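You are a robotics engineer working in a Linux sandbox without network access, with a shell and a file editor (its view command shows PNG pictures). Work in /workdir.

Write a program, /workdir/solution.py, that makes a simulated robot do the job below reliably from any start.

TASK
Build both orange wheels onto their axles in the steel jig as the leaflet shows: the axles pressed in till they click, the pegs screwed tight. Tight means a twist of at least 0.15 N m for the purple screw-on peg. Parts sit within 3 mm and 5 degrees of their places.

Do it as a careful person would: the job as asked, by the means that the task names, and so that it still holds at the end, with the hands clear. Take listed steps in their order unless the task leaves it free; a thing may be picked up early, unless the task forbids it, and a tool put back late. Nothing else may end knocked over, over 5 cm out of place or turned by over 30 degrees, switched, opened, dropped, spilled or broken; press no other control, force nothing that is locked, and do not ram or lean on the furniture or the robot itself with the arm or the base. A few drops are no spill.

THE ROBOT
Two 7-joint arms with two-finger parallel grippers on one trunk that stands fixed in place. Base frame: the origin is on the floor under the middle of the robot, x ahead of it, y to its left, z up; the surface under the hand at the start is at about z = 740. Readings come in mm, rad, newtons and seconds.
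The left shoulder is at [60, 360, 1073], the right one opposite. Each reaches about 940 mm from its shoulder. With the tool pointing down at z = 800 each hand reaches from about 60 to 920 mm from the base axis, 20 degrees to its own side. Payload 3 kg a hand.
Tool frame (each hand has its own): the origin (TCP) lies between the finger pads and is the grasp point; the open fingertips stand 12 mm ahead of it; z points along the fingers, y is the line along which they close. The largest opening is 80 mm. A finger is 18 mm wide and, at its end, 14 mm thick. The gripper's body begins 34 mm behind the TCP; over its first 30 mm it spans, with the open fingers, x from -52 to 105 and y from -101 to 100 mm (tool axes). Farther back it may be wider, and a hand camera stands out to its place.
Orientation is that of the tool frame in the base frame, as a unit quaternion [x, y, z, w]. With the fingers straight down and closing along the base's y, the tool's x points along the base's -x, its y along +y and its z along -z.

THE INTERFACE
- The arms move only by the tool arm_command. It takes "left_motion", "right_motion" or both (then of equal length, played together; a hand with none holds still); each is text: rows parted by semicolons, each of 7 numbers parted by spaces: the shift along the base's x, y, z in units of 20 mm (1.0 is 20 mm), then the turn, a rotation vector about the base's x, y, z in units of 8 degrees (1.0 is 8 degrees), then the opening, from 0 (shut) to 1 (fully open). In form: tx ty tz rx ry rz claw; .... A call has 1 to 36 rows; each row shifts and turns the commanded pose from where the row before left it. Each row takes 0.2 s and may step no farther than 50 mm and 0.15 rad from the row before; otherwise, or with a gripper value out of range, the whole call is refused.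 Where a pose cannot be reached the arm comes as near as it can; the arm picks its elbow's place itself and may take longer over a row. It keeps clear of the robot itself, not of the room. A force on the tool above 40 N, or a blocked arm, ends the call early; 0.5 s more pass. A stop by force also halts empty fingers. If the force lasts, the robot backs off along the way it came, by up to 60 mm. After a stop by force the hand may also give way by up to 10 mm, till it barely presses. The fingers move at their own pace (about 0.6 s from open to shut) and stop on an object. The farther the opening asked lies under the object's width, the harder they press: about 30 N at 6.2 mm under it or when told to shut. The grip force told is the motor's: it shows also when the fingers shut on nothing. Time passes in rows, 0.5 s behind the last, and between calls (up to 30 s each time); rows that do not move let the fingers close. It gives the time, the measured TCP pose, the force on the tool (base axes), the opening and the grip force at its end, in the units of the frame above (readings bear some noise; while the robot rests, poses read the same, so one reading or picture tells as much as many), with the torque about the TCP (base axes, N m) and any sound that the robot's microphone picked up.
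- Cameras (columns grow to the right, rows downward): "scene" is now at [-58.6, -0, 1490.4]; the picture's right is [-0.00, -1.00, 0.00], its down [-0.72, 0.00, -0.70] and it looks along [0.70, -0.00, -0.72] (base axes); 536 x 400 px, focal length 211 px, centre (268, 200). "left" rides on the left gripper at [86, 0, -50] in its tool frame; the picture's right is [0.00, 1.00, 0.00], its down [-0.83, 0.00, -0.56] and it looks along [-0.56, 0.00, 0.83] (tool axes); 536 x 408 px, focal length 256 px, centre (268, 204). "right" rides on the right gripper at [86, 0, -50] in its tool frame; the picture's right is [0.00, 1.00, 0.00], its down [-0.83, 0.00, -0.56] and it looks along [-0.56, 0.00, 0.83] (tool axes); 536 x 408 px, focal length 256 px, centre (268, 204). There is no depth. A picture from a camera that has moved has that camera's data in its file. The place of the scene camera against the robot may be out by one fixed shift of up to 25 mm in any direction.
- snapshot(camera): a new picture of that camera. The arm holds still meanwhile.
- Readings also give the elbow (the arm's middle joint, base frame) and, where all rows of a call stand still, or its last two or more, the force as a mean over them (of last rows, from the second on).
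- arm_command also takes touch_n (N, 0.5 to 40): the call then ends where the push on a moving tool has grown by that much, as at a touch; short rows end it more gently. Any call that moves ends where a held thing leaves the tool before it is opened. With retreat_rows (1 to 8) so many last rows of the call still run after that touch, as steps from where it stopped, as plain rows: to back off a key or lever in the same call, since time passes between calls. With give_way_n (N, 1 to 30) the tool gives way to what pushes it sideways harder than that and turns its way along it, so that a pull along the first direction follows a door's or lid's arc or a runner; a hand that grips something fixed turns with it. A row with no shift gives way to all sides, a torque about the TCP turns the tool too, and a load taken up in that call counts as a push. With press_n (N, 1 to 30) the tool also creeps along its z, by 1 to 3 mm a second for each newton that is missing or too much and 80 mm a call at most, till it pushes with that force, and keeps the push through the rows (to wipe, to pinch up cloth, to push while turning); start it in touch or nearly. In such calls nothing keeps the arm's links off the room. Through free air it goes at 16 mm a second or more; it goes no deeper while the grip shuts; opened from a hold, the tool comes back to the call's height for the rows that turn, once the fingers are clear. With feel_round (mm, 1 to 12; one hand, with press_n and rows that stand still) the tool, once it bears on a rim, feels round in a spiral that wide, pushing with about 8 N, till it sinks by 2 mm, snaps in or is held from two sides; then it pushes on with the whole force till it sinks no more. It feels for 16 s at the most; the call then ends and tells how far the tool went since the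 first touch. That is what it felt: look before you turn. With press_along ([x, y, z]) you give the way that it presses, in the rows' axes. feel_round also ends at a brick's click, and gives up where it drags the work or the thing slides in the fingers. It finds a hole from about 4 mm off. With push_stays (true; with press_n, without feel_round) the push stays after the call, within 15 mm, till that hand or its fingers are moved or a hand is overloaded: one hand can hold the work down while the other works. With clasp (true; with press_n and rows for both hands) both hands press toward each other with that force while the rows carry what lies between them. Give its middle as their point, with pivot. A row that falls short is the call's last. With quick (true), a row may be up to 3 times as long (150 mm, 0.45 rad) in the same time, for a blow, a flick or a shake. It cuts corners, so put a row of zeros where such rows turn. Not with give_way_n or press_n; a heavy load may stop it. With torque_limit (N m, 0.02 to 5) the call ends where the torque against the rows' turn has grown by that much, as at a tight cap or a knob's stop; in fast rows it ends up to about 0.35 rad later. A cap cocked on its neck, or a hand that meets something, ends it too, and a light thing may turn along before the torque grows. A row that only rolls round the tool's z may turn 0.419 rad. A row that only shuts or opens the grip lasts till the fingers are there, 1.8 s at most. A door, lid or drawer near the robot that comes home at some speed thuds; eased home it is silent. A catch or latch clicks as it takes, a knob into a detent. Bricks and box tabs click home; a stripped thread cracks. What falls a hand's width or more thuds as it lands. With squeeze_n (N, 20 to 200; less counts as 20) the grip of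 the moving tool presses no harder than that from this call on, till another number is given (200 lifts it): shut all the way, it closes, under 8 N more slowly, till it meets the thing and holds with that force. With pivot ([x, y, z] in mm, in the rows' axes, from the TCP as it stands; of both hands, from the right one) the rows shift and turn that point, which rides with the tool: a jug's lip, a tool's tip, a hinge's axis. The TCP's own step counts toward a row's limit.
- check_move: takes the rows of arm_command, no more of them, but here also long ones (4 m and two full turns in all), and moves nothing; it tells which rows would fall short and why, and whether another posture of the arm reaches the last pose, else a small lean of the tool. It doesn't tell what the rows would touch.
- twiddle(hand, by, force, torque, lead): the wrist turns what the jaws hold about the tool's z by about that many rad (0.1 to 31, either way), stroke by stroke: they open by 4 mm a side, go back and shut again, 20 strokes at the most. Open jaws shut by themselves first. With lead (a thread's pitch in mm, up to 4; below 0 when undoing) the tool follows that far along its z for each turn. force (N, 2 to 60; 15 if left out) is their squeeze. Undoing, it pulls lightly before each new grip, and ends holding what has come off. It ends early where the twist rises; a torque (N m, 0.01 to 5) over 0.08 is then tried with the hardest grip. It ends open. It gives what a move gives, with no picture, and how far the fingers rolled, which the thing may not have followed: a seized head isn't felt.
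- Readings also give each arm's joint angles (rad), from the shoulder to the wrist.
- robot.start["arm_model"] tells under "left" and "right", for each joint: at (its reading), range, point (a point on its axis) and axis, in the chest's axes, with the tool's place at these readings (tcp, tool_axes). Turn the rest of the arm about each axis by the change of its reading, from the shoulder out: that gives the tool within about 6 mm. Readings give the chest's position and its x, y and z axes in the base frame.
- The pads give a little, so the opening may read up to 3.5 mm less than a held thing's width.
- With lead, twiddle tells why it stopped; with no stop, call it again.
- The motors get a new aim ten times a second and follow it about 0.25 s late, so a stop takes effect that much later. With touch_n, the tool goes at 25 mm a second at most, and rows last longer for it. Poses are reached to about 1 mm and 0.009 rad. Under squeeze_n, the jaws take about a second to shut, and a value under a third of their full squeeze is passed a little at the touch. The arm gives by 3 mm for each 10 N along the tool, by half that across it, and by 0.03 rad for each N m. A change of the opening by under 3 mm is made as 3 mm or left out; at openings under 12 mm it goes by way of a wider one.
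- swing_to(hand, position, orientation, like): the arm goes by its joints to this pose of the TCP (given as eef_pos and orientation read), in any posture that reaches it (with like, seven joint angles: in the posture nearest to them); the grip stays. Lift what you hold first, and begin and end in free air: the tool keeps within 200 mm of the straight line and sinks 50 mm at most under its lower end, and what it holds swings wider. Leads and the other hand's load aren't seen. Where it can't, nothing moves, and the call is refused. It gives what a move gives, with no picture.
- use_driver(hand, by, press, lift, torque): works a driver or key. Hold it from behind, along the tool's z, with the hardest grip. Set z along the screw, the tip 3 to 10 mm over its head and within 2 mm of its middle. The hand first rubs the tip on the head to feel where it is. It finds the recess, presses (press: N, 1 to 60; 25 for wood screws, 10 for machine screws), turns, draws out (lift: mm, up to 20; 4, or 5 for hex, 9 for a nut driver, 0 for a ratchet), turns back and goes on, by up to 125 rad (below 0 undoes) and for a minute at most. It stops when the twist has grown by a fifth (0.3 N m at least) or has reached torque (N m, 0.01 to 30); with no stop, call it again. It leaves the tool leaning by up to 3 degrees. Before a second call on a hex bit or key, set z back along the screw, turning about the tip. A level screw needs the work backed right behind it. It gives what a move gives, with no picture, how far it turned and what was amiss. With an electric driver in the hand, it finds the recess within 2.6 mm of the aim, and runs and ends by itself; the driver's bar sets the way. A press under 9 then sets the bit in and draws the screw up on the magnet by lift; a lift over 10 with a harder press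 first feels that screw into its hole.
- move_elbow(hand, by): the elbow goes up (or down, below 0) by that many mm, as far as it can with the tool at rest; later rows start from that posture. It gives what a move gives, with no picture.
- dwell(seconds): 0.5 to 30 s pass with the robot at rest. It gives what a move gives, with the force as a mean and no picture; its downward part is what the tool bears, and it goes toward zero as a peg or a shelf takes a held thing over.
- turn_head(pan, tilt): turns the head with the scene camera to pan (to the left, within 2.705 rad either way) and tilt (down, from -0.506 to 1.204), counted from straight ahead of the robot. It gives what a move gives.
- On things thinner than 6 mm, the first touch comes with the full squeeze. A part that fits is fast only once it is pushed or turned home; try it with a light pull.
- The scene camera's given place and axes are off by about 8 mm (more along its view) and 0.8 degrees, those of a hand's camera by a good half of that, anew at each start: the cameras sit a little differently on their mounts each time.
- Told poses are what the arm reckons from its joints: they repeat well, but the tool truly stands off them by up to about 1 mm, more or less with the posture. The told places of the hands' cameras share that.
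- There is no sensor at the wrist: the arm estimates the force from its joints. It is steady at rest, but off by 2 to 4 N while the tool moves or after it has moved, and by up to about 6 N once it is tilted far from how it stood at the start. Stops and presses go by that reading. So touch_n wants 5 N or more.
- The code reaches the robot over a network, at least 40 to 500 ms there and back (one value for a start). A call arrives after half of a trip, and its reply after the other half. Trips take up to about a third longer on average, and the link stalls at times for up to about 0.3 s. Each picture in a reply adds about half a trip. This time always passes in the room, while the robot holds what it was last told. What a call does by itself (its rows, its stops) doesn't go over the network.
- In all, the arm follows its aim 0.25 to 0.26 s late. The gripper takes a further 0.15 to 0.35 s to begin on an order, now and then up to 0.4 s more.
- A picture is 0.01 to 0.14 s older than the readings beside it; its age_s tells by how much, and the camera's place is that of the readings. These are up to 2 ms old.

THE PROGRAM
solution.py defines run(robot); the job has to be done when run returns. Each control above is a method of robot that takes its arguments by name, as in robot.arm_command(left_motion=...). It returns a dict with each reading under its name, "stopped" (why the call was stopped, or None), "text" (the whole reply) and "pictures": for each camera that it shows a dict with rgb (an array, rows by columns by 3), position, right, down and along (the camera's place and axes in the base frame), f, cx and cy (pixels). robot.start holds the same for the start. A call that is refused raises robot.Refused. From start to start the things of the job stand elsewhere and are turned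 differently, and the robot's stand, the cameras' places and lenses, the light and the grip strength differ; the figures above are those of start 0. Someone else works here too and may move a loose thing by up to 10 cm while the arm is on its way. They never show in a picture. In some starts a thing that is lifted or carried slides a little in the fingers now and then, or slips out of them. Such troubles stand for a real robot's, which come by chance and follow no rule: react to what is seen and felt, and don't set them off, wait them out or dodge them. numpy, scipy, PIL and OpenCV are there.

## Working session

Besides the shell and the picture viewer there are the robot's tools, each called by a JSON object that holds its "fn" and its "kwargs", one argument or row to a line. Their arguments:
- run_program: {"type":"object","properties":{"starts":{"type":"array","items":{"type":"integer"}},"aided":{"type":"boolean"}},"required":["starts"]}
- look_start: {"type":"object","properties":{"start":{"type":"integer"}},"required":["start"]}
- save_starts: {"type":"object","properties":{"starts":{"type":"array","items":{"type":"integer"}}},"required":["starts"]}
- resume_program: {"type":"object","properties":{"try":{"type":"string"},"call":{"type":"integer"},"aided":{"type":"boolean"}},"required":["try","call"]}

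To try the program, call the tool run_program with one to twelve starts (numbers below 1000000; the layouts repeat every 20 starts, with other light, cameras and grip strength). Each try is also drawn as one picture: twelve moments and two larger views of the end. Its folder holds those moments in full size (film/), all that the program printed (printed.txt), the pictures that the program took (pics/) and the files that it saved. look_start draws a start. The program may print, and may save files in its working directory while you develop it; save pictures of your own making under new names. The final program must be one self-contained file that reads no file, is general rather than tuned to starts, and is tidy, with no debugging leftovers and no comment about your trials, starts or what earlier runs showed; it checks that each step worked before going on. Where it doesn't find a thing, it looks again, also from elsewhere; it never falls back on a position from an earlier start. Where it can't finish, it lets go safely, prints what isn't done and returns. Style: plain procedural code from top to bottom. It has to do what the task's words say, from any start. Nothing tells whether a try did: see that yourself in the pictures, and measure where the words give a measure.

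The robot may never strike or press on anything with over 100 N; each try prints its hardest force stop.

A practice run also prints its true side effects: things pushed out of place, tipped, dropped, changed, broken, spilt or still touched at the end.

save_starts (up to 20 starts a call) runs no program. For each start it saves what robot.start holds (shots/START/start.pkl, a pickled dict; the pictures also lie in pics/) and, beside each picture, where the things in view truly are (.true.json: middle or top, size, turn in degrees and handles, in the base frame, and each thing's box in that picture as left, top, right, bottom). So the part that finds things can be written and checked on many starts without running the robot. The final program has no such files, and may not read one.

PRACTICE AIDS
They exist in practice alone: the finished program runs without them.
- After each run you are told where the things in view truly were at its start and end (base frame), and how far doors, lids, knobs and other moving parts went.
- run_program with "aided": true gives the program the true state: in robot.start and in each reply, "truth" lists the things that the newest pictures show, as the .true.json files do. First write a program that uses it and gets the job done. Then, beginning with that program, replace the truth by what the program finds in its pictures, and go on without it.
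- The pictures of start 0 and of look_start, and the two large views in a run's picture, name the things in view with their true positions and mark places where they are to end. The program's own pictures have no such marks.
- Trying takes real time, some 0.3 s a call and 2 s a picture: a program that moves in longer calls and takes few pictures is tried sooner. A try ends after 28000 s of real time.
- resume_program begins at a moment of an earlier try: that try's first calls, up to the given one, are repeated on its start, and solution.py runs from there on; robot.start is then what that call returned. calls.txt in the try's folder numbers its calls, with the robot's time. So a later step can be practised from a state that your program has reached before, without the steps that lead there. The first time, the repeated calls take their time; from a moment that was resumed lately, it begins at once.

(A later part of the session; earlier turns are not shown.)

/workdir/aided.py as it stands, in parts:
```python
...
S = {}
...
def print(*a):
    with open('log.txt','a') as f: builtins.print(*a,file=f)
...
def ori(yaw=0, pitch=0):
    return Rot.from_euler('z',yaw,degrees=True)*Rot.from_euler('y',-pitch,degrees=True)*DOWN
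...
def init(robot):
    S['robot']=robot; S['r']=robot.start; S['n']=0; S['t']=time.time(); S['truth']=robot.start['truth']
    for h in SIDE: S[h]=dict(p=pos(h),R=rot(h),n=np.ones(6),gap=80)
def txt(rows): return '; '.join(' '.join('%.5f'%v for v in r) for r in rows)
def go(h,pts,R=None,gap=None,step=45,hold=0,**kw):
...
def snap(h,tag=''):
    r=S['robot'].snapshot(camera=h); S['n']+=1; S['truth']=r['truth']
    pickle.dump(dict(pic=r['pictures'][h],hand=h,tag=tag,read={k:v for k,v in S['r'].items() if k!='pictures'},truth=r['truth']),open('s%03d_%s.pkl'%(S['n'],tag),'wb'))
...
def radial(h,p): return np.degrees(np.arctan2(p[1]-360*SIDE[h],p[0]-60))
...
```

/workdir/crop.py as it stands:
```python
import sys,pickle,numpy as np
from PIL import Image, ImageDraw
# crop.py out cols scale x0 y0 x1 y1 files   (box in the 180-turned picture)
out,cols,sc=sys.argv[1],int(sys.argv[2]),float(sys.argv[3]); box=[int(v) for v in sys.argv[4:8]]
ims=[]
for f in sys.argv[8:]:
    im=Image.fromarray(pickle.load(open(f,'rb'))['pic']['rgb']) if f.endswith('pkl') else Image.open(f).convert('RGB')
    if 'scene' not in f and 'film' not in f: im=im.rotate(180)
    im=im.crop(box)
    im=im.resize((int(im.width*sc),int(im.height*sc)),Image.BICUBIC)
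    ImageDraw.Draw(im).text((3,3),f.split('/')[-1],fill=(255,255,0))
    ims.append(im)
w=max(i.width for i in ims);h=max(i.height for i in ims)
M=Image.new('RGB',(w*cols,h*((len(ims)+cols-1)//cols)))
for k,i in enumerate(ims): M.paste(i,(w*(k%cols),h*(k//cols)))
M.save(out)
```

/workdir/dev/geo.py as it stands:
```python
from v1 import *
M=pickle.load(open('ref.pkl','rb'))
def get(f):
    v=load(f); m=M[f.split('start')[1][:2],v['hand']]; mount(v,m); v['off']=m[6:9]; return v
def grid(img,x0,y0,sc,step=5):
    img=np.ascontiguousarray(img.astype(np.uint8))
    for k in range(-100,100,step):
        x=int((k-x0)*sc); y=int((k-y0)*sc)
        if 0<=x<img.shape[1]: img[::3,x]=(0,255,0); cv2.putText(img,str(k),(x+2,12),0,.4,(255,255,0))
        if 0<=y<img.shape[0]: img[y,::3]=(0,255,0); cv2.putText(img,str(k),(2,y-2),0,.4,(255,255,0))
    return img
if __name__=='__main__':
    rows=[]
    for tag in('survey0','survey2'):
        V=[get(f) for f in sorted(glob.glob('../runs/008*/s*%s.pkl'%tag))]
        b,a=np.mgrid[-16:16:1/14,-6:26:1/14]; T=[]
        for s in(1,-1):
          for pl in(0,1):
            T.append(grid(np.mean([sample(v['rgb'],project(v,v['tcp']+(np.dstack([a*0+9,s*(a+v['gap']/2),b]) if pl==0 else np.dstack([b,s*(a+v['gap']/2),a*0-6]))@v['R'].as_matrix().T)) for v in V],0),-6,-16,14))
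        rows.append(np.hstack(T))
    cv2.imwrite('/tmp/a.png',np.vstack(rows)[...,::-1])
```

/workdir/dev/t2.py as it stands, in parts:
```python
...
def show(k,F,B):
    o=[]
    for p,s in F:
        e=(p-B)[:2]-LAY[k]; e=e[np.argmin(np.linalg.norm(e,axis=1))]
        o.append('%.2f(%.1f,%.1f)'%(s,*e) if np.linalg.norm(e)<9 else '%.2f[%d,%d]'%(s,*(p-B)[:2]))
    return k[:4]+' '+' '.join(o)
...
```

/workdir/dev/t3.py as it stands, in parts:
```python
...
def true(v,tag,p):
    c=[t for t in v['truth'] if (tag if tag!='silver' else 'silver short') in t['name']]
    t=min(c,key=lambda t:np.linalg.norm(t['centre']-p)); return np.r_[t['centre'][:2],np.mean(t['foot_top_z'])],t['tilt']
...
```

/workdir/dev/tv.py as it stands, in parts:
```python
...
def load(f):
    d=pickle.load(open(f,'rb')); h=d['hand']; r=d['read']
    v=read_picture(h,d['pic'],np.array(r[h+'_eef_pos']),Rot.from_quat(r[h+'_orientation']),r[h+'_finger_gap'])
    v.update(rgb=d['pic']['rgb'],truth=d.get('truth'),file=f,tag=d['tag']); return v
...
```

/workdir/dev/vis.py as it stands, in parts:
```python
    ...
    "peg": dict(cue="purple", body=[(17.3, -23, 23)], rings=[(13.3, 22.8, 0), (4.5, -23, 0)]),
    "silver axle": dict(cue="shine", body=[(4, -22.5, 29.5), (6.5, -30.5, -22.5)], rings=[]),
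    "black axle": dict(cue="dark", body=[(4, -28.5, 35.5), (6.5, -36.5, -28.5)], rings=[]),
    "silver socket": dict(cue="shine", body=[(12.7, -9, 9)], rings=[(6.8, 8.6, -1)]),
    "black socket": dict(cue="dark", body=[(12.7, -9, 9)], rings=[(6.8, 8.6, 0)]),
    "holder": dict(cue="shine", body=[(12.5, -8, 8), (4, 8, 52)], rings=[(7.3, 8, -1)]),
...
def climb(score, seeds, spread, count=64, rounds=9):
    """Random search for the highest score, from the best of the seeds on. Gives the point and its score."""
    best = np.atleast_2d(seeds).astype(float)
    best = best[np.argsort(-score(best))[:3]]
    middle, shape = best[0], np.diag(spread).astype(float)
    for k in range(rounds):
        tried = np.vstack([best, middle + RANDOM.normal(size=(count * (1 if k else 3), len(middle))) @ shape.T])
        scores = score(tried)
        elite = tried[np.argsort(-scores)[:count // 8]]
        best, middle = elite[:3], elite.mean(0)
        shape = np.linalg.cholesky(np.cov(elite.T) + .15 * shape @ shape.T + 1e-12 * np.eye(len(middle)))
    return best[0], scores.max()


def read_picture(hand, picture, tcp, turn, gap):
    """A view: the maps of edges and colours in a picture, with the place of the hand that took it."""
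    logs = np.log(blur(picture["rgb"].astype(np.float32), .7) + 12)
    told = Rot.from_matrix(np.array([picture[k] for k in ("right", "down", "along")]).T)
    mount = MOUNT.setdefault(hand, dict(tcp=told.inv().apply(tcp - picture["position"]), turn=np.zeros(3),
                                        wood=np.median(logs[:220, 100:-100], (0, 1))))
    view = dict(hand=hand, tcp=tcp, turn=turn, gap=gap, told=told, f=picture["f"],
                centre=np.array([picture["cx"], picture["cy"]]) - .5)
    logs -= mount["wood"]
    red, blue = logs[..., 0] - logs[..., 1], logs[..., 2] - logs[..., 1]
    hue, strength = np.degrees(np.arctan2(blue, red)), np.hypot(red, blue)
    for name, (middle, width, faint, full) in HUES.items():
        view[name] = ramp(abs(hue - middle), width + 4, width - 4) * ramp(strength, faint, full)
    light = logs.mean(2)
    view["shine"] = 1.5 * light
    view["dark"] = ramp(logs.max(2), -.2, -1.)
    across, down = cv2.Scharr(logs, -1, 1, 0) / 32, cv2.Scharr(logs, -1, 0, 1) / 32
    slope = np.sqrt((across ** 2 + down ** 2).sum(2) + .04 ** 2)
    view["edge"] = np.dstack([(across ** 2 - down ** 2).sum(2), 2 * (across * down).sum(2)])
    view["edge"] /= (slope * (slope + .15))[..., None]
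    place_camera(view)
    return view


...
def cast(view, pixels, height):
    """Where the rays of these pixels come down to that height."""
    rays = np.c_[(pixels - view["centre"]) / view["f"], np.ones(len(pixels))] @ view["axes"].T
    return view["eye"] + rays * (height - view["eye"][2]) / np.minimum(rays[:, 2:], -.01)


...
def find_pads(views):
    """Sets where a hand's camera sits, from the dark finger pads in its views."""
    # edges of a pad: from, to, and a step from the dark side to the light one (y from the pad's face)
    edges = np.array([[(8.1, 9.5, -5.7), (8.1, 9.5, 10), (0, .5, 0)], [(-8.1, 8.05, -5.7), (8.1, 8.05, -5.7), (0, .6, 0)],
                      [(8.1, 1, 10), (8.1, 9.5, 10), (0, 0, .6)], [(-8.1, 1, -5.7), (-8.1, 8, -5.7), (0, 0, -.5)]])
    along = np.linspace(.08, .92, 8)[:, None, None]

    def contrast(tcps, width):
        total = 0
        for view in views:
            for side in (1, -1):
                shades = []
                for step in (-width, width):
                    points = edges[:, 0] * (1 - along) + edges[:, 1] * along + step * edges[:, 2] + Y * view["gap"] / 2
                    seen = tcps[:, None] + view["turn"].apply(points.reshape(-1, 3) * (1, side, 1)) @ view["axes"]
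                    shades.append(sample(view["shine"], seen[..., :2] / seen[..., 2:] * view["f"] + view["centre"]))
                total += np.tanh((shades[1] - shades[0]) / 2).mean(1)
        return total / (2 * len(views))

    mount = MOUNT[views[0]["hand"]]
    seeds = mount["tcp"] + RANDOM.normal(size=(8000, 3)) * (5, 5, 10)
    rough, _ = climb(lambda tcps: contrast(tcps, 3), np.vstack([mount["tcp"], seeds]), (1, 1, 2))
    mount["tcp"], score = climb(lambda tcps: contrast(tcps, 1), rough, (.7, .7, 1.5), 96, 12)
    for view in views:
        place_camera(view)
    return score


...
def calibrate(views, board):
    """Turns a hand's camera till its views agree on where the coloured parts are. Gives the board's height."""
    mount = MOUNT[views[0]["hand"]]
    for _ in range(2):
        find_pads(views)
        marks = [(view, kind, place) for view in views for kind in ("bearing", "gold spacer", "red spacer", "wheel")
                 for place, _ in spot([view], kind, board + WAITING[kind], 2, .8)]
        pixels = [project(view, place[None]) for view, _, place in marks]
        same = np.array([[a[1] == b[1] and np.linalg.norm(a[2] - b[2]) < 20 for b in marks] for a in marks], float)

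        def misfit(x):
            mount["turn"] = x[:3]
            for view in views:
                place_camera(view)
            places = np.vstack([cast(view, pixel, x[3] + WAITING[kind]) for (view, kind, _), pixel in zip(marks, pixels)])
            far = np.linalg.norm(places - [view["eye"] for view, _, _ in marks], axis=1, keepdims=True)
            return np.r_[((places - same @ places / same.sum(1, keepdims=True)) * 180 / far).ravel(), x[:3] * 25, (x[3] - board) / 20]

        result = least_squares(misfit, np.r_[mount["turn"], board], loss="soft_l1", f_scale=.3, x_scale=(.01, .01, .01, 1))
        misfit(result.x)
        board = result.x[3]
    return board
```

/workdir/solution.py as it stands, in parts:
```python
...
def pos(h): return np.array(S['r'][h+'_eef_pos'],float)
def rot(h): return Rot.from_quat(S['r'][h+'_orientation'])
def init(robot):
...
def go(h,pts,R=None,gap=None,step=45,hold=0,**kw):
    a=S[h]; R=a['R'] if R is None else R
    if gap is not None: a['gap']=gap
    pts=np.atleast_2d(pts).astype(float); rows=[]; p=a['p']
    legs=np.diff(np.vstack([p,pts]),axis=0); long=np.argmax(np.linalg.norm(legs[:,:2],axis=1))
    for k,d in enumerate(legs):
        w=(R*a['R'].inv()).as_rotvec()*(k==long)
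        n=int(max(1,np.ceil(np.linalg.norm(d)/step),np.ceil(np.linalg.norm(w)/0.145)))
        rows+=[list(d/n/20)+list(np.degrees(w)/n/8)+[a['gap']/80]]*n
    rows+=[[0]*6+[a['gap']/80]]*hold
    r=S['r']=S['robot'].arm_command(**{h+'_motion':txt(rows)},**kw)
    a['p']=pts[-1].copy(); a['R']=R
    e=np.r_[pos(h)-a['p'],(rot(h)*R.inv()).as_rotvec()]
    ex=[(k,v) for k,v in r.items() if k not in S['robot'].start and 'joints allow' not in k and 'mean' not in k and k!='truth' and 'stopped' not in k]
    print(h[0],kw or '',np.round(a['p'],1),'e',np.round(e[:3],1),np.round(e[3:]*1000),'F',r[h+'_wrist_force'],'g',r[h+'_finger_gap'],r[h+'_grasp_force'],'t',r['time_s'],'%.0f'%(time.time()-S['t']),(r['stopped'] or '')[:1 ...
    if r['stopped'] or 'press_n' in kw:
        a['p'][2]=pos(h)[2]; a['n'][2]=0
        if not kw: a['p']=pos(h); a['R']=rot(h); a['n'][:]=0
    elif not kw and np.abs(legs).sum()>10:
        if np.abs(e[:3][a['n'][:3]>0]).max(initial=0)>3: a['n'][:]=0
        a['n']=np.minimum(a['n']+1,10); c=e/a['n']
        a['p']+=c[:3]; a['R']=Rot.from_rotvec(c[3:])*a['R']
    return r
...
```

```bash
cd /workdir; for r in runs/008*; do echo -n "$r: "; grep -o "{[^}]*}.*'heard', [^)]*" $r/log.txt | sed "s/'press_along': \[0, 0, -1\]//; s/\[ *[0-9].*'heard',//" | tr '\n' ' '; echo; done; grep -h "heard" runs/008*/log.txt | grep -o "'heard', [^)]*" | sort | uniq -c; grep -h "  felt " runs/008*/log.txt | grep -v true | sed 's/[0-9.-]\+/N/g' | cut -c1-330 | sort | uniq -c | sort -rn | head -8; grep -h -i "check_move\|fall short\|would" runs/00[2-6]*/printed.txt | cut -c1-420 | head -8; python - <<'E'
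import pickle,glob,collections
C=collections.Counter()
for f in glob.glob('runs/008*/s*_done.pkl'):
    for t in pickle.load(open(f,'rb'))['truth']:
        if 'axle' in t['name'] and t['foot_top_z'][0]>770: C[t['tilt'],t['foot_top_z'][0]]+=1
print(C)
E
```

```text
runs/008_start22: {'press_n': 16, }  'snap' {'press_n': 16, }  'snap' 
runs/008_start23: {'press_n': 16, }  'snap' 
runs/008_start24: {'touch_n': 11}  'snap' {'press_n': 20, }  'snap' 
runs/008_start26: {'touch_n': 11}  'snap' {'press_n': 16, }  'snap' 
runs/008_start27: {'press_n': 16, }  'snap' {'press_n': 16, }  'snap' 
runs/008_start28: {'touch_n': 11}  'snap' {'press_n': 16, }  'snap' 
runs/008_start29: {'press_n': 16, }  'snap' {'press_n': 16, }  'snap' 
runs/008_start31: {'touch_n': 11}  'snap' {'touch_n': 11}  'snap' 
runs/008_start32: {'press_n': 20, }  'snap' {'press_n': 16, }  'snap' 
runs/008_start33: {'touch_n': 11}  'snap' {'press_n': 16, }  'snap' 
runs/008_start35: {'press_n': 16, }  'snap' 
runs/008_start37: {'press_n': 20, }  'snap' 
     23 'heard', 'snap'
      8   felt stopped in row N (right hand): it sank and bears again, or is held from two sides; the commanded pose is now the measured one  in N [N N]
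      8   felt stopped in row N (left hand): it sank and bears again, or is held from two sides; the commanded pose is now the measured one  in N [N N]
      6   felt stopped in row N (right hand): it sank and bears again, or is held from two sides; the commanded pose is now the measured one  in N [ N N]
      6   felt stopped in row N (left hand): it sank and bears again, or is held from two sides; the commanded pose is now the measured one  in N [ N N]
      4   felt stopped in row N (right hand): it sank and bears again, or is held from two sides; the commanded pose is now the measured one  in N [N N ]
      3   felt stopped in row N (left hand): it sank and bears again, or is held from two sides; the commanded pose is now the measured one  in N [N  N]
      2   felt stopped in row N (left hand): it sank and bears again, or is held from two sides; the commanded pose is now the measured one  in N [ N N ]
      1   felt stopped in row N (right hand): it sank and bears again, or is held from two sides; the commanded pose is now the measured one  in N [N  N]
Counter({(0, 775.0): 326})
```

```bash
cd /workdir; grep -h -B1 -A3 "left the tool" runs/008*/log.txt | cut -c1-200 | grep -v "^LOST" | head -40; grep -h "  felt " runs/008*/log.txt | grep -v true | grep -o " in -\?[0-9.]* \[.*" | tr '\n' ';'
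```

```text
r  [ 845.2 -244.1  794.4] e [0.1 0.  0.2] [-1. -4. -2.] F [-1.5, 1.2, 2.0] g 30.9 41.4 t 217.4 424  
r  [715.4 -34.3 894.6] e [ 108.1 -174.8    1.2] [   2.   -4. -263.] F [-0.3, 0.4, 0.0] g 0.0 30.8 t 219.1 431 stopped in row 5 (right hand): the held thing left the tool; the commanded pose is now the
  true ([716.0, 106.0, 804.0], [792.0, 816.0], 0, -108.0) expected [ 824.13321909 -208.785321    875.2       ]
r  [ 780.3 -139.2  960. ] e [-0.3 -0.2  0.3] [-2.  0. -2.] F [0.3, 1.7, 1.1] g 80.0 0.1 t 220.6 434  
--
r  [ 571.  -229.   772.5] e [0.5 0.5 0.1] [-6.  5. -0.] F [-0.6, 0.3, -0.4] g 20.8 23.4 t 140.3 260  
r  [616.5 -33.7 874.6] e [ -39.8 -167.9    0.6] [  -5.    3. -239.] F [0.0, 0.9, -0.8] g 0.0 17.3 t 142.0 264 stopped in row 4 (right hand): the held thing left the tool; the commanded pose is now the
  true ([597.0, 68.0, 767.0], [764.0, 771.0], 180, 68.0) expected [ 576.17507441 -201.90778011  866.1       ]
r  [ 593.8 -131.3  960. ] e [-0.6 -0.2  0. ] [-6. -2. -4.] F [-1.1, 0.8, -0.3] g 79.9 0.1 t 143.3 266  
--
r  [ 746.  -244.   793.8] e [0.6 0.  0.5] [-4.  1. -3.] F [-0.3, 0.7, -0.3] g 31.0 22.9 t 204.1 370  
r  [616.5 -33.7 894.3] e [ 123.8 -200.     0.7] [  -4.   -1. -342.] F [-0.2, 1.2, -0.7] g 0.0 18.1 t 205.8 377 stopped in row 4 (right hand): the held thing left the tool; the commanded pose is now th
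  true ([617.0, 106.0, 794.0], [782.0, 806.0], 0, -111.0) expected [ 739.7896541  -233.99923159  874.7       ]
r  [ 681.3 -138.9  960. ] e [-1.1  0.1  0.5] [-2. -4. -4.] F [-0.6, 0.1, -0.6] g 79.5 0.1 t 207.1 379  
--
l  [696.  366.  793.8] e [ 0.3 -0.2  0. ] [2. 2. 2.] F [0.3, -0.2, 2.5] g 31.5 26.1 t 201.2 392  
l  [566.3 155.9 881.8] e [120.7 194.4   0.6] [  5.   3. 367.] F [0.8, 0.5, 0.9] g 0.0 19.2 t 202.8 398 stopped in row 4 (left hand): the held thing left the tool; the commanded pose is now the measure
  true ([696.0, 374.0, 776.0], [749.0, 803.0], 16, -92.0) expected [686.72352364 350.41146478 862.6       ]
l  [631.1 260.9 960. ] e [1.  0.8 0.2] [ 2. -2. -4.] F [0.0, 0.9, 1.0] g 80.1 0.0 t 204.8 402  
--
l  [658. 203. 788.] e [0.  0.2 0.2] [-2.  0. -2.] F [0.7, 0.5, 0.8] g 34.6 26.5 t 302.3 663  
l  [566.  156.  886.2] e [34.9 18.1  2. ] [ 2. -9. 54.] F [2.0, 0.4, 0.9] g 0.0 20.6 t 303.9 670 stopped in row 5 (left hand): the held thing left the tool; the commanded pose is now the measured one 
  true ([658.0, 205.0, 776.0], [752.0, 800.0], 3, -145.0) expected [600.94710319 174.08100978 875.        ]
l  [612.  179.5 960. ] e [ 0.3  0.4 -0.8] [2. 0. 4.] F [0.3, 0.2, 0.2] g 79.8 0.1 t 305.2 674  
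--
r  [ 801. -224.  799.] e [0.  0.3 0.2] [-2. -0. -1.] F [0.2, 2.4, 1.1] g 7.0 37.3 t 38.4 53  
r  [666.    6.  843.2] e [  65.5 -111.2    9.8] [  -2.   -7. -181.] F [1.0, 1.3, -1.4] g 0.0 28.7 t 40.6 59 stopped in row 7 (right hand): the held thing left the tool; the commanded pose is now the m
  true ([760.0, -153.0, 782.0], [752.0, 813.0], 0, -92.0) expected [ 731.45364268 -105.22799799  836.3       ]
r  [ 733.5 -109.   960. ] e [-0.2 -0.1  0.1] [ 0. -4.  4.] F [0.2, -0.6, 0.4] g 79.6 0.0 t 42.5 62  
 in 46.9 [0.5 0. ]; in 48.0 [-0.1 -0.8]; in 43.8 [ 0.2 -0.9]; in 21.0 [-1.  -0.5]; in -13.6 [ 0.1 -0.2]; in 48.7 [-0.3 -0.6]; in 43.2 [0.2 0.1]; in 47.6 [-1.4 -0.1]; in 44.1 [-0.1 -0.2]; in 47.4 [-1.2 -0.3]; in 36.9 [-0.5  0.2]; in 6.5 [-0.1 -0. ]; in 20.0 [-0.2 -0.4]; in 26.8 [-0.8 -0.7]; in 26.8 [-1.  -0.5]; in 5.0 [ 0.1 -0.7]; in 9.0 [-0.1 -0.1]; in 21.6 [-0.5  0.3]; in 48.2 [0.1 0.3]; in 47.2 [0.4 0. ]; in 37.4 [ 0.3 -0. ]; in 21.7 [0.4 0.9]; in 46.9 [ 0.7 -0. ]; in 26.7 [0.1 0.1]; in 26.1 [ 0.7 -0.1]; in 47.2 [0.3 0. ]; in 47.3 [ 0.5 -0.5]; in 48.4 [1.3 0. ]; in 44.4 [ 0.3 -0.1]; in 37.1 [ 0.5 -0.6]; in 47.1 [-0.3 -0.4]; in 7.8 [ 1.1 -0. ]; in 42.9 [ 0.5 -0.6]; in 6.3 [2.7 2.3]; in 2.6 [-0.3 -3.9]; in 8.2 [1.3 0.5]; in -4.6 [ 0.7 -0.3]; in 46.5 [ 0.5 -0.3]; in 38.0 [ 0. -0.]; in 27.2 [ 0.1 -0.4]; in 26.3 [-0.7 -0.6];
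```

```bash
cd /workdir; python - <<'E'
import json
for s in range(20):
    T=[]
    for c in('scene','left','right'): T+=json.load(open(f'shots/{s}/pics/000_{c}.true.json'))['things']
    w=max([t for t in T if 'scooter' in t['name']],key=lambda t:t['centre'][1])['centre']; B=(w[0]-80,w[1]-280)
    print(s,B,sorted({(t['centre'][0]-B[0],t['centre'][1]-B[1],t['centre'][2],t['tilt']) for t in T if 'peg' in t['name']}))
print({t['name'] for t in T})
E
grep -l "check" runs/*/calls.txt; grep -h -i "reach" runs/00[2-7]*/printed.txt | cut -c1-500 | head -6; sed -n 1,60p base.py | grep -n -i check
```

```text
0 (616.0, 36.0) [(-37.0, -350.0, 775.0, 0), (67.0, 375.0, 775.0, 0)]
1 (666.0, 36.0) [(-78.0, 373.0, 775.0, 0), (-32.0, -378.0, 775.0, 0)]
2 (666.0, 36.0) [(-141.0, 304.0, 775.0, 0), (-20.0, -335.0, 775.0, 0)]
3 (666.0, 36.0) [(-20.0, -335.0, 775.0, 0), (41.0, 99.0, 775.0, 0)]
4 (616.0, -14.0) [(19.0, -378.0, 775.0, 0), (77.0, 106.0, 775.0, 0)]
5 (766.0, 86.0) [(-20.0, -335.0, 775.0, 0), (76.0, 419.0, 757.0, 90)]
6 (616.0, 86.0) [(26.0, -424.0, 757.0, 90), (42.0, 110.0, 775.0, 0)]
7 (716.0, 36.0) [(-51.0, 359.0, 775.0, 0), (-45.0, -335.0, 775.0, 0)]
8 (716.0, 86.0) [(-41.0, 347.0, 775.0, 0), (106.0, -376.0, 775.0, 0)]
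9 (766.0, -14.0) [(-20.0, -324.0, 775.0, 0), (-20.0, 335.0, 775.0, 0)]
10 (616.0, -64.0) [(-45.0, -356.0, 775.0, 0), (-40.0, 330.0, 775.0, 0)]
11 (616.0, -64.0) [(-102.0, 374.0, 775.0, 0), (58.0, -378.0, 775.0, 0)]
12 (766.0, 36.0) [(-192.0, 328.0, 757.0, 90), (-32.0, -368.0, 775.0, 0)]
13 (666.0, 36.0) [(-197.0, 370.0, 757.0, 90), (-20.0, -335.0, 775.0, 0)]
14 (716.0, -64.0) [(-41.0, 356.0, 775.0, 0), (-18.0, -311.0, 775.0, 0)]
15 (616.0, 86.0) [(-192.0, -93.0, 757.0, 90), (42.0, 117.0, 775.0, 0)]
16 (616.0, 36.0) [(-148.0, 270.0, 775.0, 0), (-41.0, -344.0, 775.0, 0)]
17 (716.0, -64.0) [(-101.0, 427.0, 757.0, 90), (3.0, -379.0, 775.0, 0)]
18 (616.0, -64.0) [(-40.0, -323.0, 775.0, 0), (28.0, 122.0, 775.0, 0)]
19 (616.0, -64.0) [(-35.0, -377.0, 775.0, 0), (12.0, 419.0, 757.0, 90)]
{'black long axle', 'short gold spacer', 'blue wheel bearing', 'orange scooter wheel', 'silver short axle', 'purple screw-on peg', 'long red spacer', 'silver core tube'}
```

```bash
cd /workdir; sed -n '1,/^#        dia/p' aided.py > solution.py; cat >> solution.py <<'E'
def run(robot):
    init(robot); h='left'
    def chk(poses):
        rows=[]; p,R=S[h]['p'],S[h]['R']
        for q,Q in poses:
            rows.append(list((np.array(q)-p)/20)+list(np.degrees((Q*R.inv()).as_rotvec())/8)+[.5]); p,R=np.array(q),Q
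        t=time.time(); r=robot.check_move(left_motion=txt(rows)); return {k:v for k,v in r.items() if k!='truth'},round(time.time()-t,2)
    print(chk([((600,300,900),ori())])); print(chk([((600,300,900),ori()),((1000,300,800),ori())]))
    go(h,(450,200,900),ori(),20)
    for gap in(20,0):
        go(h,(495,200,772),ori(),gap,hold=2)
        for z in np.arange(765,758.5,-1): go(h,(495,200,z),hold=2)
        go(h,(495,200,800))
    go(h,(380,140,900),ori(),35)
    for yaw in(-210,-180,-150,-120,-90,-60,0,30,60,90):
        y0=yaw/2
        print(yaw,round(radial(h,(380,140))),chk([((380,140,900),ori(y0)),((380,140,900),ori(yaw)),((380,140,860),ori(yaw,-66)),((380,140,780),ori(yaw,-66))]))
    for yaw in(55,-125):
        go(h,(380,140,900),ori(yaw/2)); go(h,(380,140,900),ori(yaw)); go(h,(380,140,860),ori(yaw,-66)); r=go(h,(380,140,760),step=5,touch_n=8); snap('scene','scene')
        print(r['left_joint angles']); go(h,(380,140,860)); go(h,(380,140,900),ori(yaw)); go(h,(380,140,900),ori())
    go(h,(380,140,900),ori(55)); go(h,(380,140,860),ori(55,-42)); go(h,(380,140,740),step=5,touch_n=8); go(h,(380,140,860))
    go(h,(380,140,860),ori(55,35)); go(h,(380,140,740),step=5,touch_n=8); snap('scene','scene'); go(h,(380,140,860))
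E
```

```text
(no output)
```

{"fn": "run_program", "kwargs": {
  "starts": [0],
  "aided": true
}}

```text
start 0: the program ran to its end; ended at 81 s after 56 calls; force stops 0; side effects: none; picture: runs/009_start0/film.png
truly, at the start (base frame, mm): short gold spacer middle [596.0, 231.0, 764.0], turned -90.0 degrees; blue wheel bearing middle [521.0, 231.0, 763.0], turned -90.0 degrees; short gold spacer middle [596.0, -159.0, 764.0], turned -90.0 degrees; blue wheel bearing middle [521.0, 301.0, 763.0], turned -90.0 degrees; silver core tube middle [521.0, 371.0, 765.0], turned -90.0 degrees; orange scooter wheel middle [696.0, 316.0, 774.0], turned -90.0 degrees; long red spacer middle [596.0, 301.0, 767.0], turned -90.0 degrees; blue wheel bearing middle [521.0, -159.0, 763.0], turned -90.0 degrees; long red spacer middle [596.0, -229.0, 767.0], turned -90.0 degrees; blue wheel bearing middle [521.0, -229.0, 763.0], turned -90.0 degrees; silver core tube middle [521.0, -299.0, 765.0], turned -90.0 degrees; orange scooter wheel middle [696.0, -244.0, 774.0], turned -90.0 degrees; silver short axle middle [701.0, -124.0, 782.0], turned -90.0 degrees; purple screw-on peg middle [683.0, 411.0, 775.0], turned 31.0 degrees; black long axle middle [701.0, 196.0, 788.0], turned -90.0 degrees; purple screw-on peg middle [579.0, -314.0, 775.0], turned 171.0 degrees
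truly, at the end (base frame, mm): short gold spacer middle [596.0, 231.0, 764.0], turned -90.0 degrees; blue wheel bearing middle [521.0, 231.0, 763.0], turned -90.0 degrees; short gold spacer middle [596.0, -159.0, 764.0], turned -90.0 degrees; blue wheel bearing middle [521.0, 301.0, 763.0], turned -90.0 degrees; silver core tube middle [521.0, 371.0, 765.0], turned -90.0 degrees; orange scooter wheel middle [696.0, 316.0, 774.0], turned -90.0 degrees; long red spacer middle [596.0, 301.0, 767.0], turned -90.0 degrees; blue wheel bearing middle [521.0, -159.0, 763.0], turned -90.0 degrees; long red spacer middle [596.0, -229.0, 767.0], turned -90.0 degrees; blue wheel bearing middle [521.0, -229.0, 763.0], turned -90.0 degrees; silver core tube middle [521.0, -299.0, 765.0], turned -90.0 degrees; orange scooter wheel middle [696.0, -244.0, 774.0], turned -90.0 degrees; silver short axle middle [701.0, -124.0, 782.0], turned -90.0 degrees; purple screw-on peg middle [683.0, 411.0, 775.0], turned 31.0 degrees; black long axle middle [701.0, 196.0, 788.0], turned -90.0 degrees; purple screw-on peg middle [579.0, -314.0, 775.0], turned 171.0 degrees
```

```bash
cd /workdir; cut -c1-420 runs/009_start0/log.txt | sed 's/the force on the tool changed.*//' | awk 'NR<=2{print;next}{print substr($0,1,260)}'; python crop.py /tmp/a.png 3 2.2 80 120 340 330 runs/009_start0/s*scene.pkl
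```

```text
({'stopped': None, 'text': 'every row is in reach', 'every row is in reach': '', 'pictures': {}}, 0.27)
({'stopped': None, 'text': 'left hand would fall short: row 2 (row 2: the arm is stretched; short by 140.0 mm and 0.0 rad; no clear posture reaches the last pose from here)', 'left hand would fall short': 'row 2 (row 2: the arm is stretched; short by 140.0 mm and 0.0 rad; no clear posture reaches the last pose from here)', 'pictures': {}}, 0.9)
l  [450. 200. 900.] e [-0.6 -0.3  0.1] [0. 0. 2.] F [3.4, 2.1, -1.8] g 19.8 0.1 t 2.1 3  
l  [495. 200. 772.] e [ 0.   0.1 -0.3] [0. 0. 2.] F [0.1, 0.0, 0.3] g 19.8 0.2 t 3.9 6  
l  [495. 200. 765.] e [-0.2 -0.1  0.1] [0. 0. 1.] F [-0.3, 0.7, -1.4] g 19.8 0.0 t 5.1 7  
l  [495. 200. 764.] e [-0.2  0.   0.1] [0. 0. 1.] F [-0.4, 1.2, 0.0] g 19.8 0.2 t 6.2 12  
l  [495. 200. 763.] e [-0.2  0.   1.1] [0. 0. 1.] F [-0.9, 1.3, 2.0] g 19.8 0.1 t 7.4 22  
l  [495. 200. 762.] e [-0.2  0.   2.1] [0. 0. 1.] F [-1.7, 1.8, 4.7] g 19.8 0.1 t 8.6 31  
l  [495. 200. 761.] e [-0.2  0.   3.1] [0. 0. 1.] F [-2.7, 2.1, 7.2] g 19.8 0.1 t 9.8 40  
l  [495. 200. 760.] e [-0.2  0.   4.1] [0. 0. 1.] F [-3.5, 2.4, 9.8] g 19.8 0.2 t 11.0 49  
l  [495. 200. 759.] e [-0.2  0.   5.1] [0. 0. 1.] F [-4.3, 2.8, 12.4] g 19.8 0.3 t 12.1 58  
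l  [495. 200. 800.] e [ 0.  -0.1  0.1] [0. 0. 1.] F [2.3, 0.7, -1.4] g 19.8 0.1 t 13.1 62  
l  [495. 200. 772.] e [0.4 0.5 0.1] [ 0.  0. -8.] F [2.0, 0.8, 0.5] g 0.0 23.1 t 14.2 64  
l  [495. 200. 765.] e [ 0.1 -0.6 -0.4] [ 0.  2. -6.] F [1.5, -0.2, 1.2] g 0.0 23.6 t 15.4 65  
l  [495. 200. 764.] e [ 0.2 -0.6  0.2] [ 0.  0. -6.] F [1.5, -0.6, 2.1] g 0.0 23.3 t 16.6 69  
l  [495. 200. 763.] e [ 0.2 -0.6  1.2] [ 0.  0. -6.] F [1.1, -0.5, 3.8] g 0.0 23.4 t 17.8 79  
l  [495. 200. 762.] e [ 0.2 -0.6  2.2] [ 0.  0. -6.] F [0.3, -0.3, 6.4] g 0.0 22.8 t 19.0 88  
l  [495. 200. 761.] e [ 0.2 -0.6  3.2] [ 0.  0. -6.] F [-0.6, 0.1, 8.9] g 0.0 23.7 t 20.2 98  
l  [495. 200. 760.] e [ 0.2 -0.6  4.2] [ 0.  0. -6.] F [-1.5, 0.5, 11.7] g 0.0 23.9 t 21.3 107  
l  [495. 200. 759.] e [ 0.2 -0.6  5.2] [ 0.  0. -6.] F [-2.3, 0.8, 14.2] g 0.0 23.8 t 22.5 116  
l  [495. 200. 800.] e [-0.2  0.  -1.2] [ 0.  0. -4.] F [2.9, -0.2, 0.2] g 0.0 22.9 t 23.3 120  
l  [380. 140. 900.] e [-0.1 -0.6  0.4] [ 0. -2. -6.] F [2.5, 2.1, 0.6] g 35.0 0.0 t 24.8 122  
-210 -35 ({'stopped': None, 'text': 'left hand would fall short: row 3, 4 (row 3: joint 5 at its end (1 is at the shoulder); short by 7.0 mm and 0.192 rad; another posture of the arm reaches the last pose)', 'left hand would fall short': 'row 3, 4 (row 3: join
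-180 -35 ({'stopped': None, 'text': 'every row is in reach', 'every row is in reach': '', 'pictures': {}}, 0.32)
-150 -35 ({'stopped': None, 'text': 'every row is in reach', 'every row is in reach': '', 'pictures': {}}, 0.27)
-120 -35 ({'stopped': None, 'text': 'every row is in reach', 'every row is in reach': '', 'pictures': {}}, 0.26)
-90 -35 ({'stopped': None, 'text': 'every row is in reach', 'every row is in reach': '', 'pictures': {}}, 0.24)
-60 -35 ({'stopped': None, 'text': 'every row is in reach', 'every row is in reach': '', 'pictures': {}}, 0.26)
0 -35 ({'stopped': None, 'text': 'every row is in reach', 'every row is in reach': '', 'pictures': {}}, 0.22)
30 -35 ({'stopped': None, 'text': 'every row is in reach', 'every row is in reach': '', 'pictures': {}}, 0.35)
60 -35 ({'stopped': None, 'text': 'every row is in reach', 'every row is in reach': '', 'pictures': {}}, 0.31)
90 -35 ({'stopped': None, 'text': 'every row is in reach', 'every row is in reach': '', 'pictures': {}}, 0.24)
l  [380. 140. 900.] e [ 0.  -0.4  0.2] [0. 0. 5.] F [1.2, 1.3, -1.5] g 35.0 0.1 t 27.0 127  
l  [380. 140. 900.] e [-0.1 -0.4  0.1] [2. 1. 5.] F [2.1, 0.5, 0.0] g 35.0 0.1 t 28.4 129  
l  [380. 140. 860.] e [0.8 0.4 0.1] [-2. -3. -4.] F [4.1, 2.4, 1.5] g 35.0 0.1 t 30.7 133  
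l {'touch_n': 8} [380. 140. 760.] e [1.  0.  9.1] [ 2. -4. -3.] F [4.4, 3.4, 4.2] g 35.0 0.0 t 35.5 138 stopped in row 21 (left hand): 
[0.096, 0.586, 0.108, 2.354, 1.049, 1.189, 0.223]
l  [380. 140. 860.] e [-0.2 -0.3  0.6] [ 3. -5. -1.] F [5.3, 2.2, 0.5] g 35.0 0.1 t 36.8 141  
l  [380. 140. 900.] e [ 0.   0.4 -1.2] [ 0. -4.  3.] F [2.4, -0.9, -0.9] g 35.0 0.0 t 39.0 144  
l  [380. 140. 900.] e [ 0.5 -0.4 -0.3] [-6.  2.  0.] F [1.5, -0.2, -0.8] g 35.0 0.1 t 41.0 146  
l  [380. 140. 900.] e [ 0.7 -0.6  0. ] [0. 4. 1.] F [0.7, -0.9, 1.5] g 35.0 0.1 t 43.3 150  
l  [380. 140. 900.] e [ 0.6 -0.3  0. ] [ 3.  4. -4.] F [3.5, 0.8, 0.1] g 35.0 0.1 t 45.4 152  
l  [380. 140. 860.] e [ 0.3 -0.9 -0.2] [-4. -1.  5.] F [0.4, -1.1, -5.1] g 35.0 0.1 t 47.8 155  
l {'touch_n': 8} [380. 140. 760.] e [ 0.6 -0.4  9. ] [-4.  2.  3.] F [0.8, 0.1, -3.5] g 35.0 0.0 t 52.4 161 stopped in row 20 (left hand): 
[0.682, 0.611, 0.3, 2.342, -1.222, 1.377, -0.147]
l  [380. 140. 860.] e [ 0.2  0.2 -0.2] [-4.  2.  3.] F [0.5, -2.0, -5.3] g 35.0 0.0 t 53.7 164  
l  [380. 140. 900.] e [ 0.4 -1.  -0.3] [-4. -2. -6.] F [0.6, 0.5, -1.1] g 35.0 0.0 t 55.9 167  
l  [380. 140. 900.] e [ 0.3 -0.5 -0.5] [ 0. -2.  0.] F [2.2, 1.4, -0.7] g 35.0 0.0 t 59.6 171  
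l  [380. 140. 900.] e [ 0.2  0.1 -0.4] [-4. -2.  0.] F [1.1, 0.3, 0.0] g 35.0 0.0 t 61.8 174  
l  [380. 140. 860.] e [ 0.7 -0.3  0.6] [-4. -3. -5.] F [3.3, 1.0, 1.9] g 35.0 0.0 t 63.6 176  
l {'touch_n': 8} [380. 140. 740.] e [ 0.5 -0.6 14.9] [-2. -1. -3.] F [5.1, 2.1, 3.7] g 35.1 0.1 t 68.9 183 stopped in row 24 (left hand): 
l  [380. 140. 860.] e [ 0.2 -0.5 -0.2] [-0. -3. -1.] F [5.2, 2.5, 1.8] g 35.0 0.0 t 70.1 185  
l  [380. 140. 860.] e [ 0.2  0.4 -0.2] [-0.  3.  5.] F [-0.7, 0.7, -2.1] g 35.0 0.1 t 74.5 190  
l {'touch_n': 8} [380. 140. 740.] e [ 0.3 -0.5 15.2] [-2.  3.  3.] F [-0.8, -0.7, -2.2] g 35.0 0.0 t 79.7 197 stopped in row 23 (left hand): 
l  [380. 140. 860.] e [ 0.4  0.  -0.4] [-4.  4.  1.] F [1.6, -0.3, -2.3] g 35.0 0.0 t 81.0 200  
```

View /tmp/a.png

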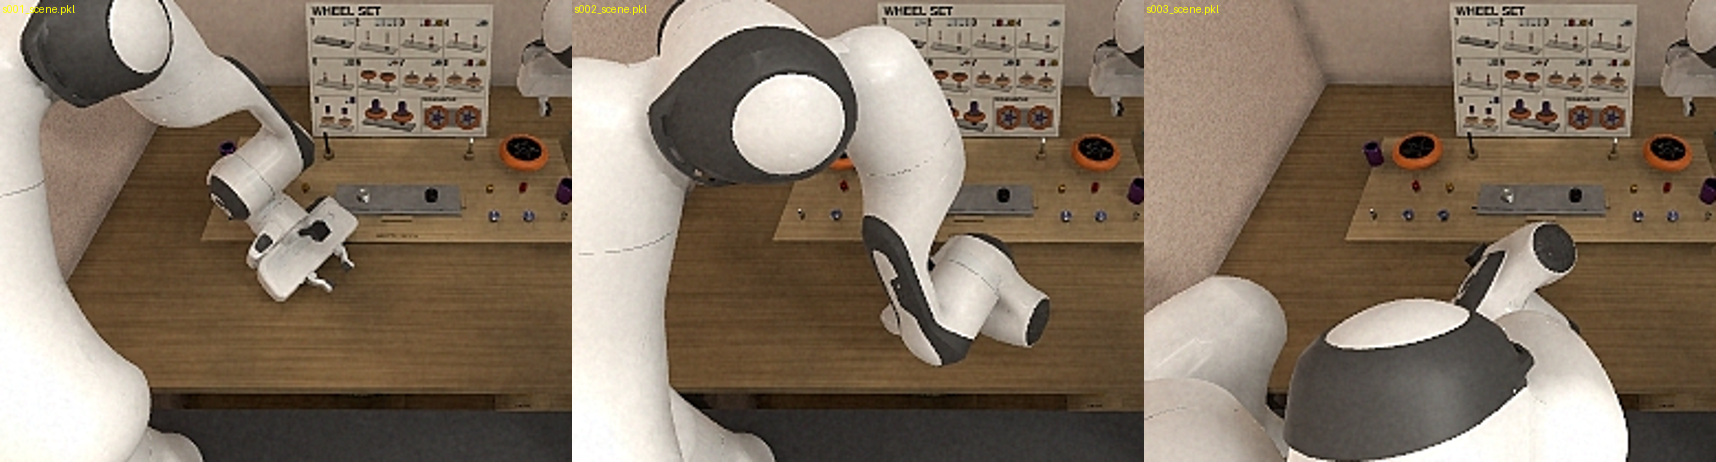

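```bash
cd /workdir/dev && cat > main.py <<'E'
"""Builds both wheels onto their axles in the jig, step by step as the leaflet shows.

Lengths are in mm and angles in rad, in the base frame unless said otherwise.
"""
import itertools

import cv2
import numpy as np
from scipy.optimize import least_squares
from scipy.spatial.transform import Rotation as Rot

X, Y, Z = np.eye(3)
DEG = np.pi / 180
RANDOM = np.random.default_rng(0)

# ---------------------------------------------------------------------------------------------
# The robot
# ---------------------------------------------------------------------------------------------
SIDE = {"left": 1, "right": -1}
SHOULDER = np.array([60., 360., 1073.])
REACH = 693             # from the shoulder to the wrist
TABLE = 740             # roughly; it is measured later
FINGERTIP = 12          # ahead of the TCP
PALM = 29               # how far behind the TCP the tip of an axle may come
# The hand as boxes (x, |y|, z from and to, in tool axes). The first two move with the opening.
HAND = np.array([
    [-9, 0, -6, 9, 15, 12],             # pads
    [-10, 8, -34, 10, 30, -8],          # fingers
    [-35, 0, -110, 35, 101, -34],       # palm
    [-52, 0, -80, 105, 32, -34],        # camera and its bracket
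    [-70, 0, -300, 70, 70, -120],       # wrist
    [9, 0, -34, 38, 8, -16],            # what the camera has to see through
], float)

# ---------------------------------------------------------------------------------------------
# The kit
# ---------------------------------------------------------------------------------------------
BOARD_THICK, PLATE_THICK = 12, 12
SOCKET_DEPTH, HEAD_THICK, HUB_PROUD = 7, 8, 4.2
THREAD_PITCH, THREAD_LEAD_IN = 1.25, 3.5
TWIST = .3              # N m, well over what counts as tight

# Every part is a body of revolution about its middle; its axis points up once it is built in.
#   size:  radius and half height
#   grip:  width between the pads, and how far under the part's top the TCP goes
#   body:  cylinders as they look (radius, foot, top, cue);  tyre: radii of a torus
#   rings: circles on the faces (radius, height, cue), seen from above if their height is over 0
#   map:   the map of a view that tells the part from what is round it; the cue of an edge
#          is 1 where that map is higher inside the edge, and -1 where it is higher outside
#   sure:  the likeness from which on the part counts as seen
KINDS = {
    "silver axle": dict(size=(6.5, 30.5), grip=(8, 26), map="shine", sure=.25, rings=[],
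                        body=[(4, 12, 29.5, 1), (4, -22.5, 12, 0), (6.5, -30.5, -22.5, 0)]),
    "black axle": dict(size=(6.5, 36.5), grip=(8, 26), map="dark", sure=.55, rings=[],
                       body=[(3.8, -28.5, 35, 1), (6.4, -36.5, -28.5, 1)]),
    "gold spacer": dict(size=(8, 4.5), grip=(16, 1), map="gold", sure=.65, body=[(7.7, -4.6, 4.6, 1)],
                        rings=[(4.1, 3.9, 0), (4.1, -3.9, 0)]),
    "red spacer": dict(size=(8, 7.5), grip=(16, 6), map="red", sure=.65, body=[(7.7, -7.6, 7.6, 1)],
                       rings=[(4.1, 6.9, 0), (4.1, -6.9, 0)]),
    "bearing": dict(size=(11, 3.5), grip=(22, -1), map="blue", sure=.6, body=[(10.8, -3.3, 3.3, 0)],
                    rings=[(9.2, 3.45, 1), (6.05, 3.45, -1), (9.2, -3.45, 1), (6.05, -3.45, -1)]),
    "core tube": dict(size=(6, 5), grip=(12, 2), map="shine", sure=.65, body=[(5.85, -5.2, 5.2, 0)],
                      rings=[(4.1, 4.6, -1), (4.1, -4.6, -1)]),
    "wheel": dict(size=(55, 12), grip=(31, HUB_PROUD - FINGERTIP), map="orange", sure=.65, body=[],
                  tyre=(43, 11.3), rings=[(39.3, 11.8, -1), (39.3, -11.8, -1)]),
    "peg": dict(size=(17.5, 23), grip=(35, 14), map="purple", sure=.65, body=[(17.2, -23, 23, 1)],
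                rings=[(13.2, 22.5, 0), (4.5, -23, 0)]),
    "silver socket": dict(size=(13, 9), map="shine", sure=.55, body=[(12.6, -9, 9, 0)], rings=[(6.8, 8.4, -1)]),
    "black socket": dict(size=(13, 9), map="dark", sure=.7, body=[(12.6, -9, 9, 1)], rings=[(6.8, 8.4, 0)]),
    "holder": dict(size=(13, 8), map="shine", sure=.7, body=[(12.4, -8, 8, 0), (4, 8, 52, 0)],
                   rings=[(7.3, 8, -1)]),
    "pin": dict(size=(8, 7)),
    "plate": dict(size=(45, PLATE_THICK / 2)),
}
# How high over the board a thing's middle is while it waits on its pin or stands in its place.
WAITING = {"wheel": 22, "bearing": 11.5, "gold spacer": 12.5, "red spacer": 15.5, "core tube": 13,
           "holder": 8, "black socket": 21, "silver socket": 21}
# Colours in the plane of log(R/G) and log(B/G), as seen from that of the wood: direction and
# half width in degrees, and the distances between which they fade in.
HUES = {"red": (10, 24, .3, .8), "purple": (74, 28, .2, .7), "blue": (122, 17, .45, .85),
        "orange": (-42, 24, .2, .6), "gold": (-80, 17, .15, .5)}

# ---------------------------------------------------------------------------------------------
# What is known so far
# ---------------------------------------------------------------------------------------------
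NOW = {}        # the robot, its newest readings, and how many clicks it has heard
ARMS = {}       # for each hand: the pose and opening last commanded, and the part that it holds
MOUNT = {}      # for each hand: how its camera sits, and how wood looks to it
BOARD = {}      # the board's place, axes and extent, and the first views of it
THINGS = []     # everything found, each with its kind, place and axis


class Trouble(Exception):
    """A step did not go as planned."""


def unit(a):
    return a / np.maximum(np.linalg.norm(a, axis=-1, keepdims=True), 1e-9)


def ramp(x, zero, one):
    return np.clip((x - zero) / (one - zero), 0, 1)


def wrap(angle):
    return (angle + np.pi) % (2 * np.pi) - np.pi


def apart(a, b):
    """Level distance."""
    return np.linalg.norm(np.subtract(a, b)[..., :2], axis=-1)


def at_height(place, z):
    return np.r_[place[:2], z]


def swing(a, b):
    """The shortest turn that takes direction a to direction b."""
    return Rot.from_rotvec(unit(np.cross(a, b)) * np.arctan2(np.linalg.norm(np.cross(a, b)), a @ b))


def under(kind, upright):
    """How far a part reaches under its middle; upright is the upward part of its axis."""
    level = np.sqrt(np.maximum(1 - upright ** 2, 0))
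    if kind == "wheel":
        return KINDS[kind]["tyre"][0] * level + KINDS[kind]["size"][1]
    return np.max([r * level - z * upright for r, *ends, _ in KINDS[kind]["body"] for z in ends], axis=0)


def hull(kind, place, axis):
    """Points on the outside of a thing."""
    radius, half = KINDS[kind]["size"]
    angles = np.linspace(0, 2 * np.pi, 6 + int(radius / 2), endpoint=False)
    rim = np.vstack([np.c_[np.cos(angles), np.sin(angles), 0 * angles] * radius, np.zeros(3)])
    points = np.vstack([rim + Z * z for z in np.linspace(-half, half, 2 + int(half / 10))])
    return place + swing(Z, axis * (1 if axis[2] > 0 else -1)).apply(points)


def add_thing(kind, place, axis=Z, loose=False):
    THINGS.append(dict(kind=kind, place=place, axis=axis, loose=loose, stack=None, home=place, missed=[]))
    return THINGS[-1]


# ---------------------------------------------------------------------------------------------
# Pictures
# ---------------------------------------------------------------------------------------------
def blur(image, sigma):
    return cv2.GaussianBlur(image, (0, 0), sigma)


def sample(image, pixels):
    return cv2.remap(image, pixels.astype(np.float32), None, cv2.INTER_LINEAR)


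def read_picture(hand, picture, tcp, turn, gap):
    """A view: maps of the colours and edges in a picture, with the pose of the hand that took it."""
    logs = np.log(blur(picture["rgb"].astype(np.float32), .7) + 12)
    told = Rot.from_matrix(np.array([picture[k] for k in ("right", "down", "along")]).T)
    mount = MOUNT.setdefault(hand, dict(tcp=told.inv().apply(tcp - picture["position"]), turn=np.zeros(3),
                                        wood=np.median(logs[:220, 100:-100], (0, 1))))
    view = dict(hand=hand, tcp=tcp, turn=turn, gap=gap, told=told, f=picture["f"],
                centre=np.array([picture["cx"], picture["cy"]]) - .5)
    logs -= mount["wood"]
    red, blue = logs[..., 0] - logs[..., 1], logs[..., 2] - logs[..., 1]
    hue, strength = np.degrees(np.arctan2(blue, red)), np.hypot(red, blue)
    for name, (middle, width, faint, full) in HUES.items():
        view[name] = ramp(abs(hue - middle), width + 4, width - 4) * ramp(strength, faint, full)
    view["shine"] = 1.5 * logs.mean(2)
    view["dark"] = ramp(logs.max(2), -.2, -1.)
    view["odd"] = ramp(abs(view["shine"] - blur(view["shine"], 5)), .15, .45)
    across, down = cv2.Scharr(logs, -1, 1, 0) / 32, cv2.Scharr(logs, -1, 0, 1) / 32
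    slope = np.sqrt((across ** 2 + down ** 2).sum(2) + .04 ** 2)
    view["edge"] = np.dstack([(across ** 2 - down ** 2).sum(2), 2 * (across * down).sum(2)])
    view["edge"] /= (slope * (slope + .15))[..., None]
    place_camera(view)
    return view


def place_camera(view):
    """Puts a view's camera where its mount says, and masks the fingers and the picture's border."""
    mount = MOUNT[view["hand"]]
    view["axes"] = (view["told"] * Rot.from_rotvec(mount["turn"])).as_matrix()
    view["eye"] = view["tcp"] - view["axes"] @ mount["tcp"]
    view["free"] = np.pad(np.ones_like(view["dark"][3:-3, 3:-3]), 3)
    for profile in ([(-1, 11), (15, 11), (-1, -7), (15, -7)], [(8, -6), (17, -6), (21, -27), (33, -27)]):
        for side in (1, -1):
            corners = [(x, side * (view["gap"] / 2 + y), z) for x in (-9, 9) for y, z in profile]
            blot(view["free"], project(view, view["tcp"] + view["turn"].apply(corners)))


def blot(image, pixels):
    cv2.fillConvexPoly(image, cv2.convexHull(np.clip(pixels, -2000, 2000).astype(np.int32)), 0)


def project(view, points):
    seen = (points - view["eye"]) @ view["axes"]
    return seen[..., :2] / np.maximum(seen[..., 2:], 1) * view["f"] + view["centre"]


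def cast(view, pixels, height):
    """Where the rays of these pixels come down to that height."""
    rays = np.c_[(pixels - view["centre"]) / view["f"], np.ones(len(pixels))] @ view["axes"].T
    return view["eye"] + rays * (height - view["eye"][2]) / np.minimum(rays[:, 2:], -.01)


def outline(view, kind, places, axes):
    """For each pose of a part: pixels on its edges, their outward normals, whether they show, their cues."""
    shape = KINDS[kind]
    height = ((view["eye"] - places) * axes).sum(1, keepdims=True)
    front = view["eye"] - places - height * axes
    far = np.linalg.norm(front, axis=1, keepdims=True) + 1e-9
    frames = np.stack([front / far, np.cross(axes, front / far), axes], 1)
    angles = np.linspace(0, 2 * np.pi, 48 if kind == "wheel" else 24, endpoint=False)
    curves = []

    def pixels(r, angle, z):
        local = np.stack(np.broadcast_arrays(r * np.cos(angle), r * np.sin(angle), z), -1)
        return project(view, places[:, None] + local @ frames)

    def add(points, along, inside, shows, cue):
        normals = along[..., ::-1] * (1, -1)
        normals *= np.sign((normals * (points - inside)).sum(-1, keepdims=True))
        curves.append((points, normals, *np.broadcast_arrays(shows, cue, points[..., 0])[:2]))

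    def add_circle(r, z, shows, cue):
        points = pixels(r, angles, z)
        add(points, (np.roll(points, -1, 1) - np.roll(points, 1, 1)) / 2, points.mean(1, keepdims=True), shows, cue)

    for r, foot, top, cue in shape["body"]:
        near = far * np.cos(angles) > r
        for z, facing in ((foot, height < foot), (top, height > top)):
            if sum(z in ends and wide >= r for wide, *ends, _ in shape["body"]) == 1:
                add_circle(r, z, near | facing, (near ^ facing) * cue)
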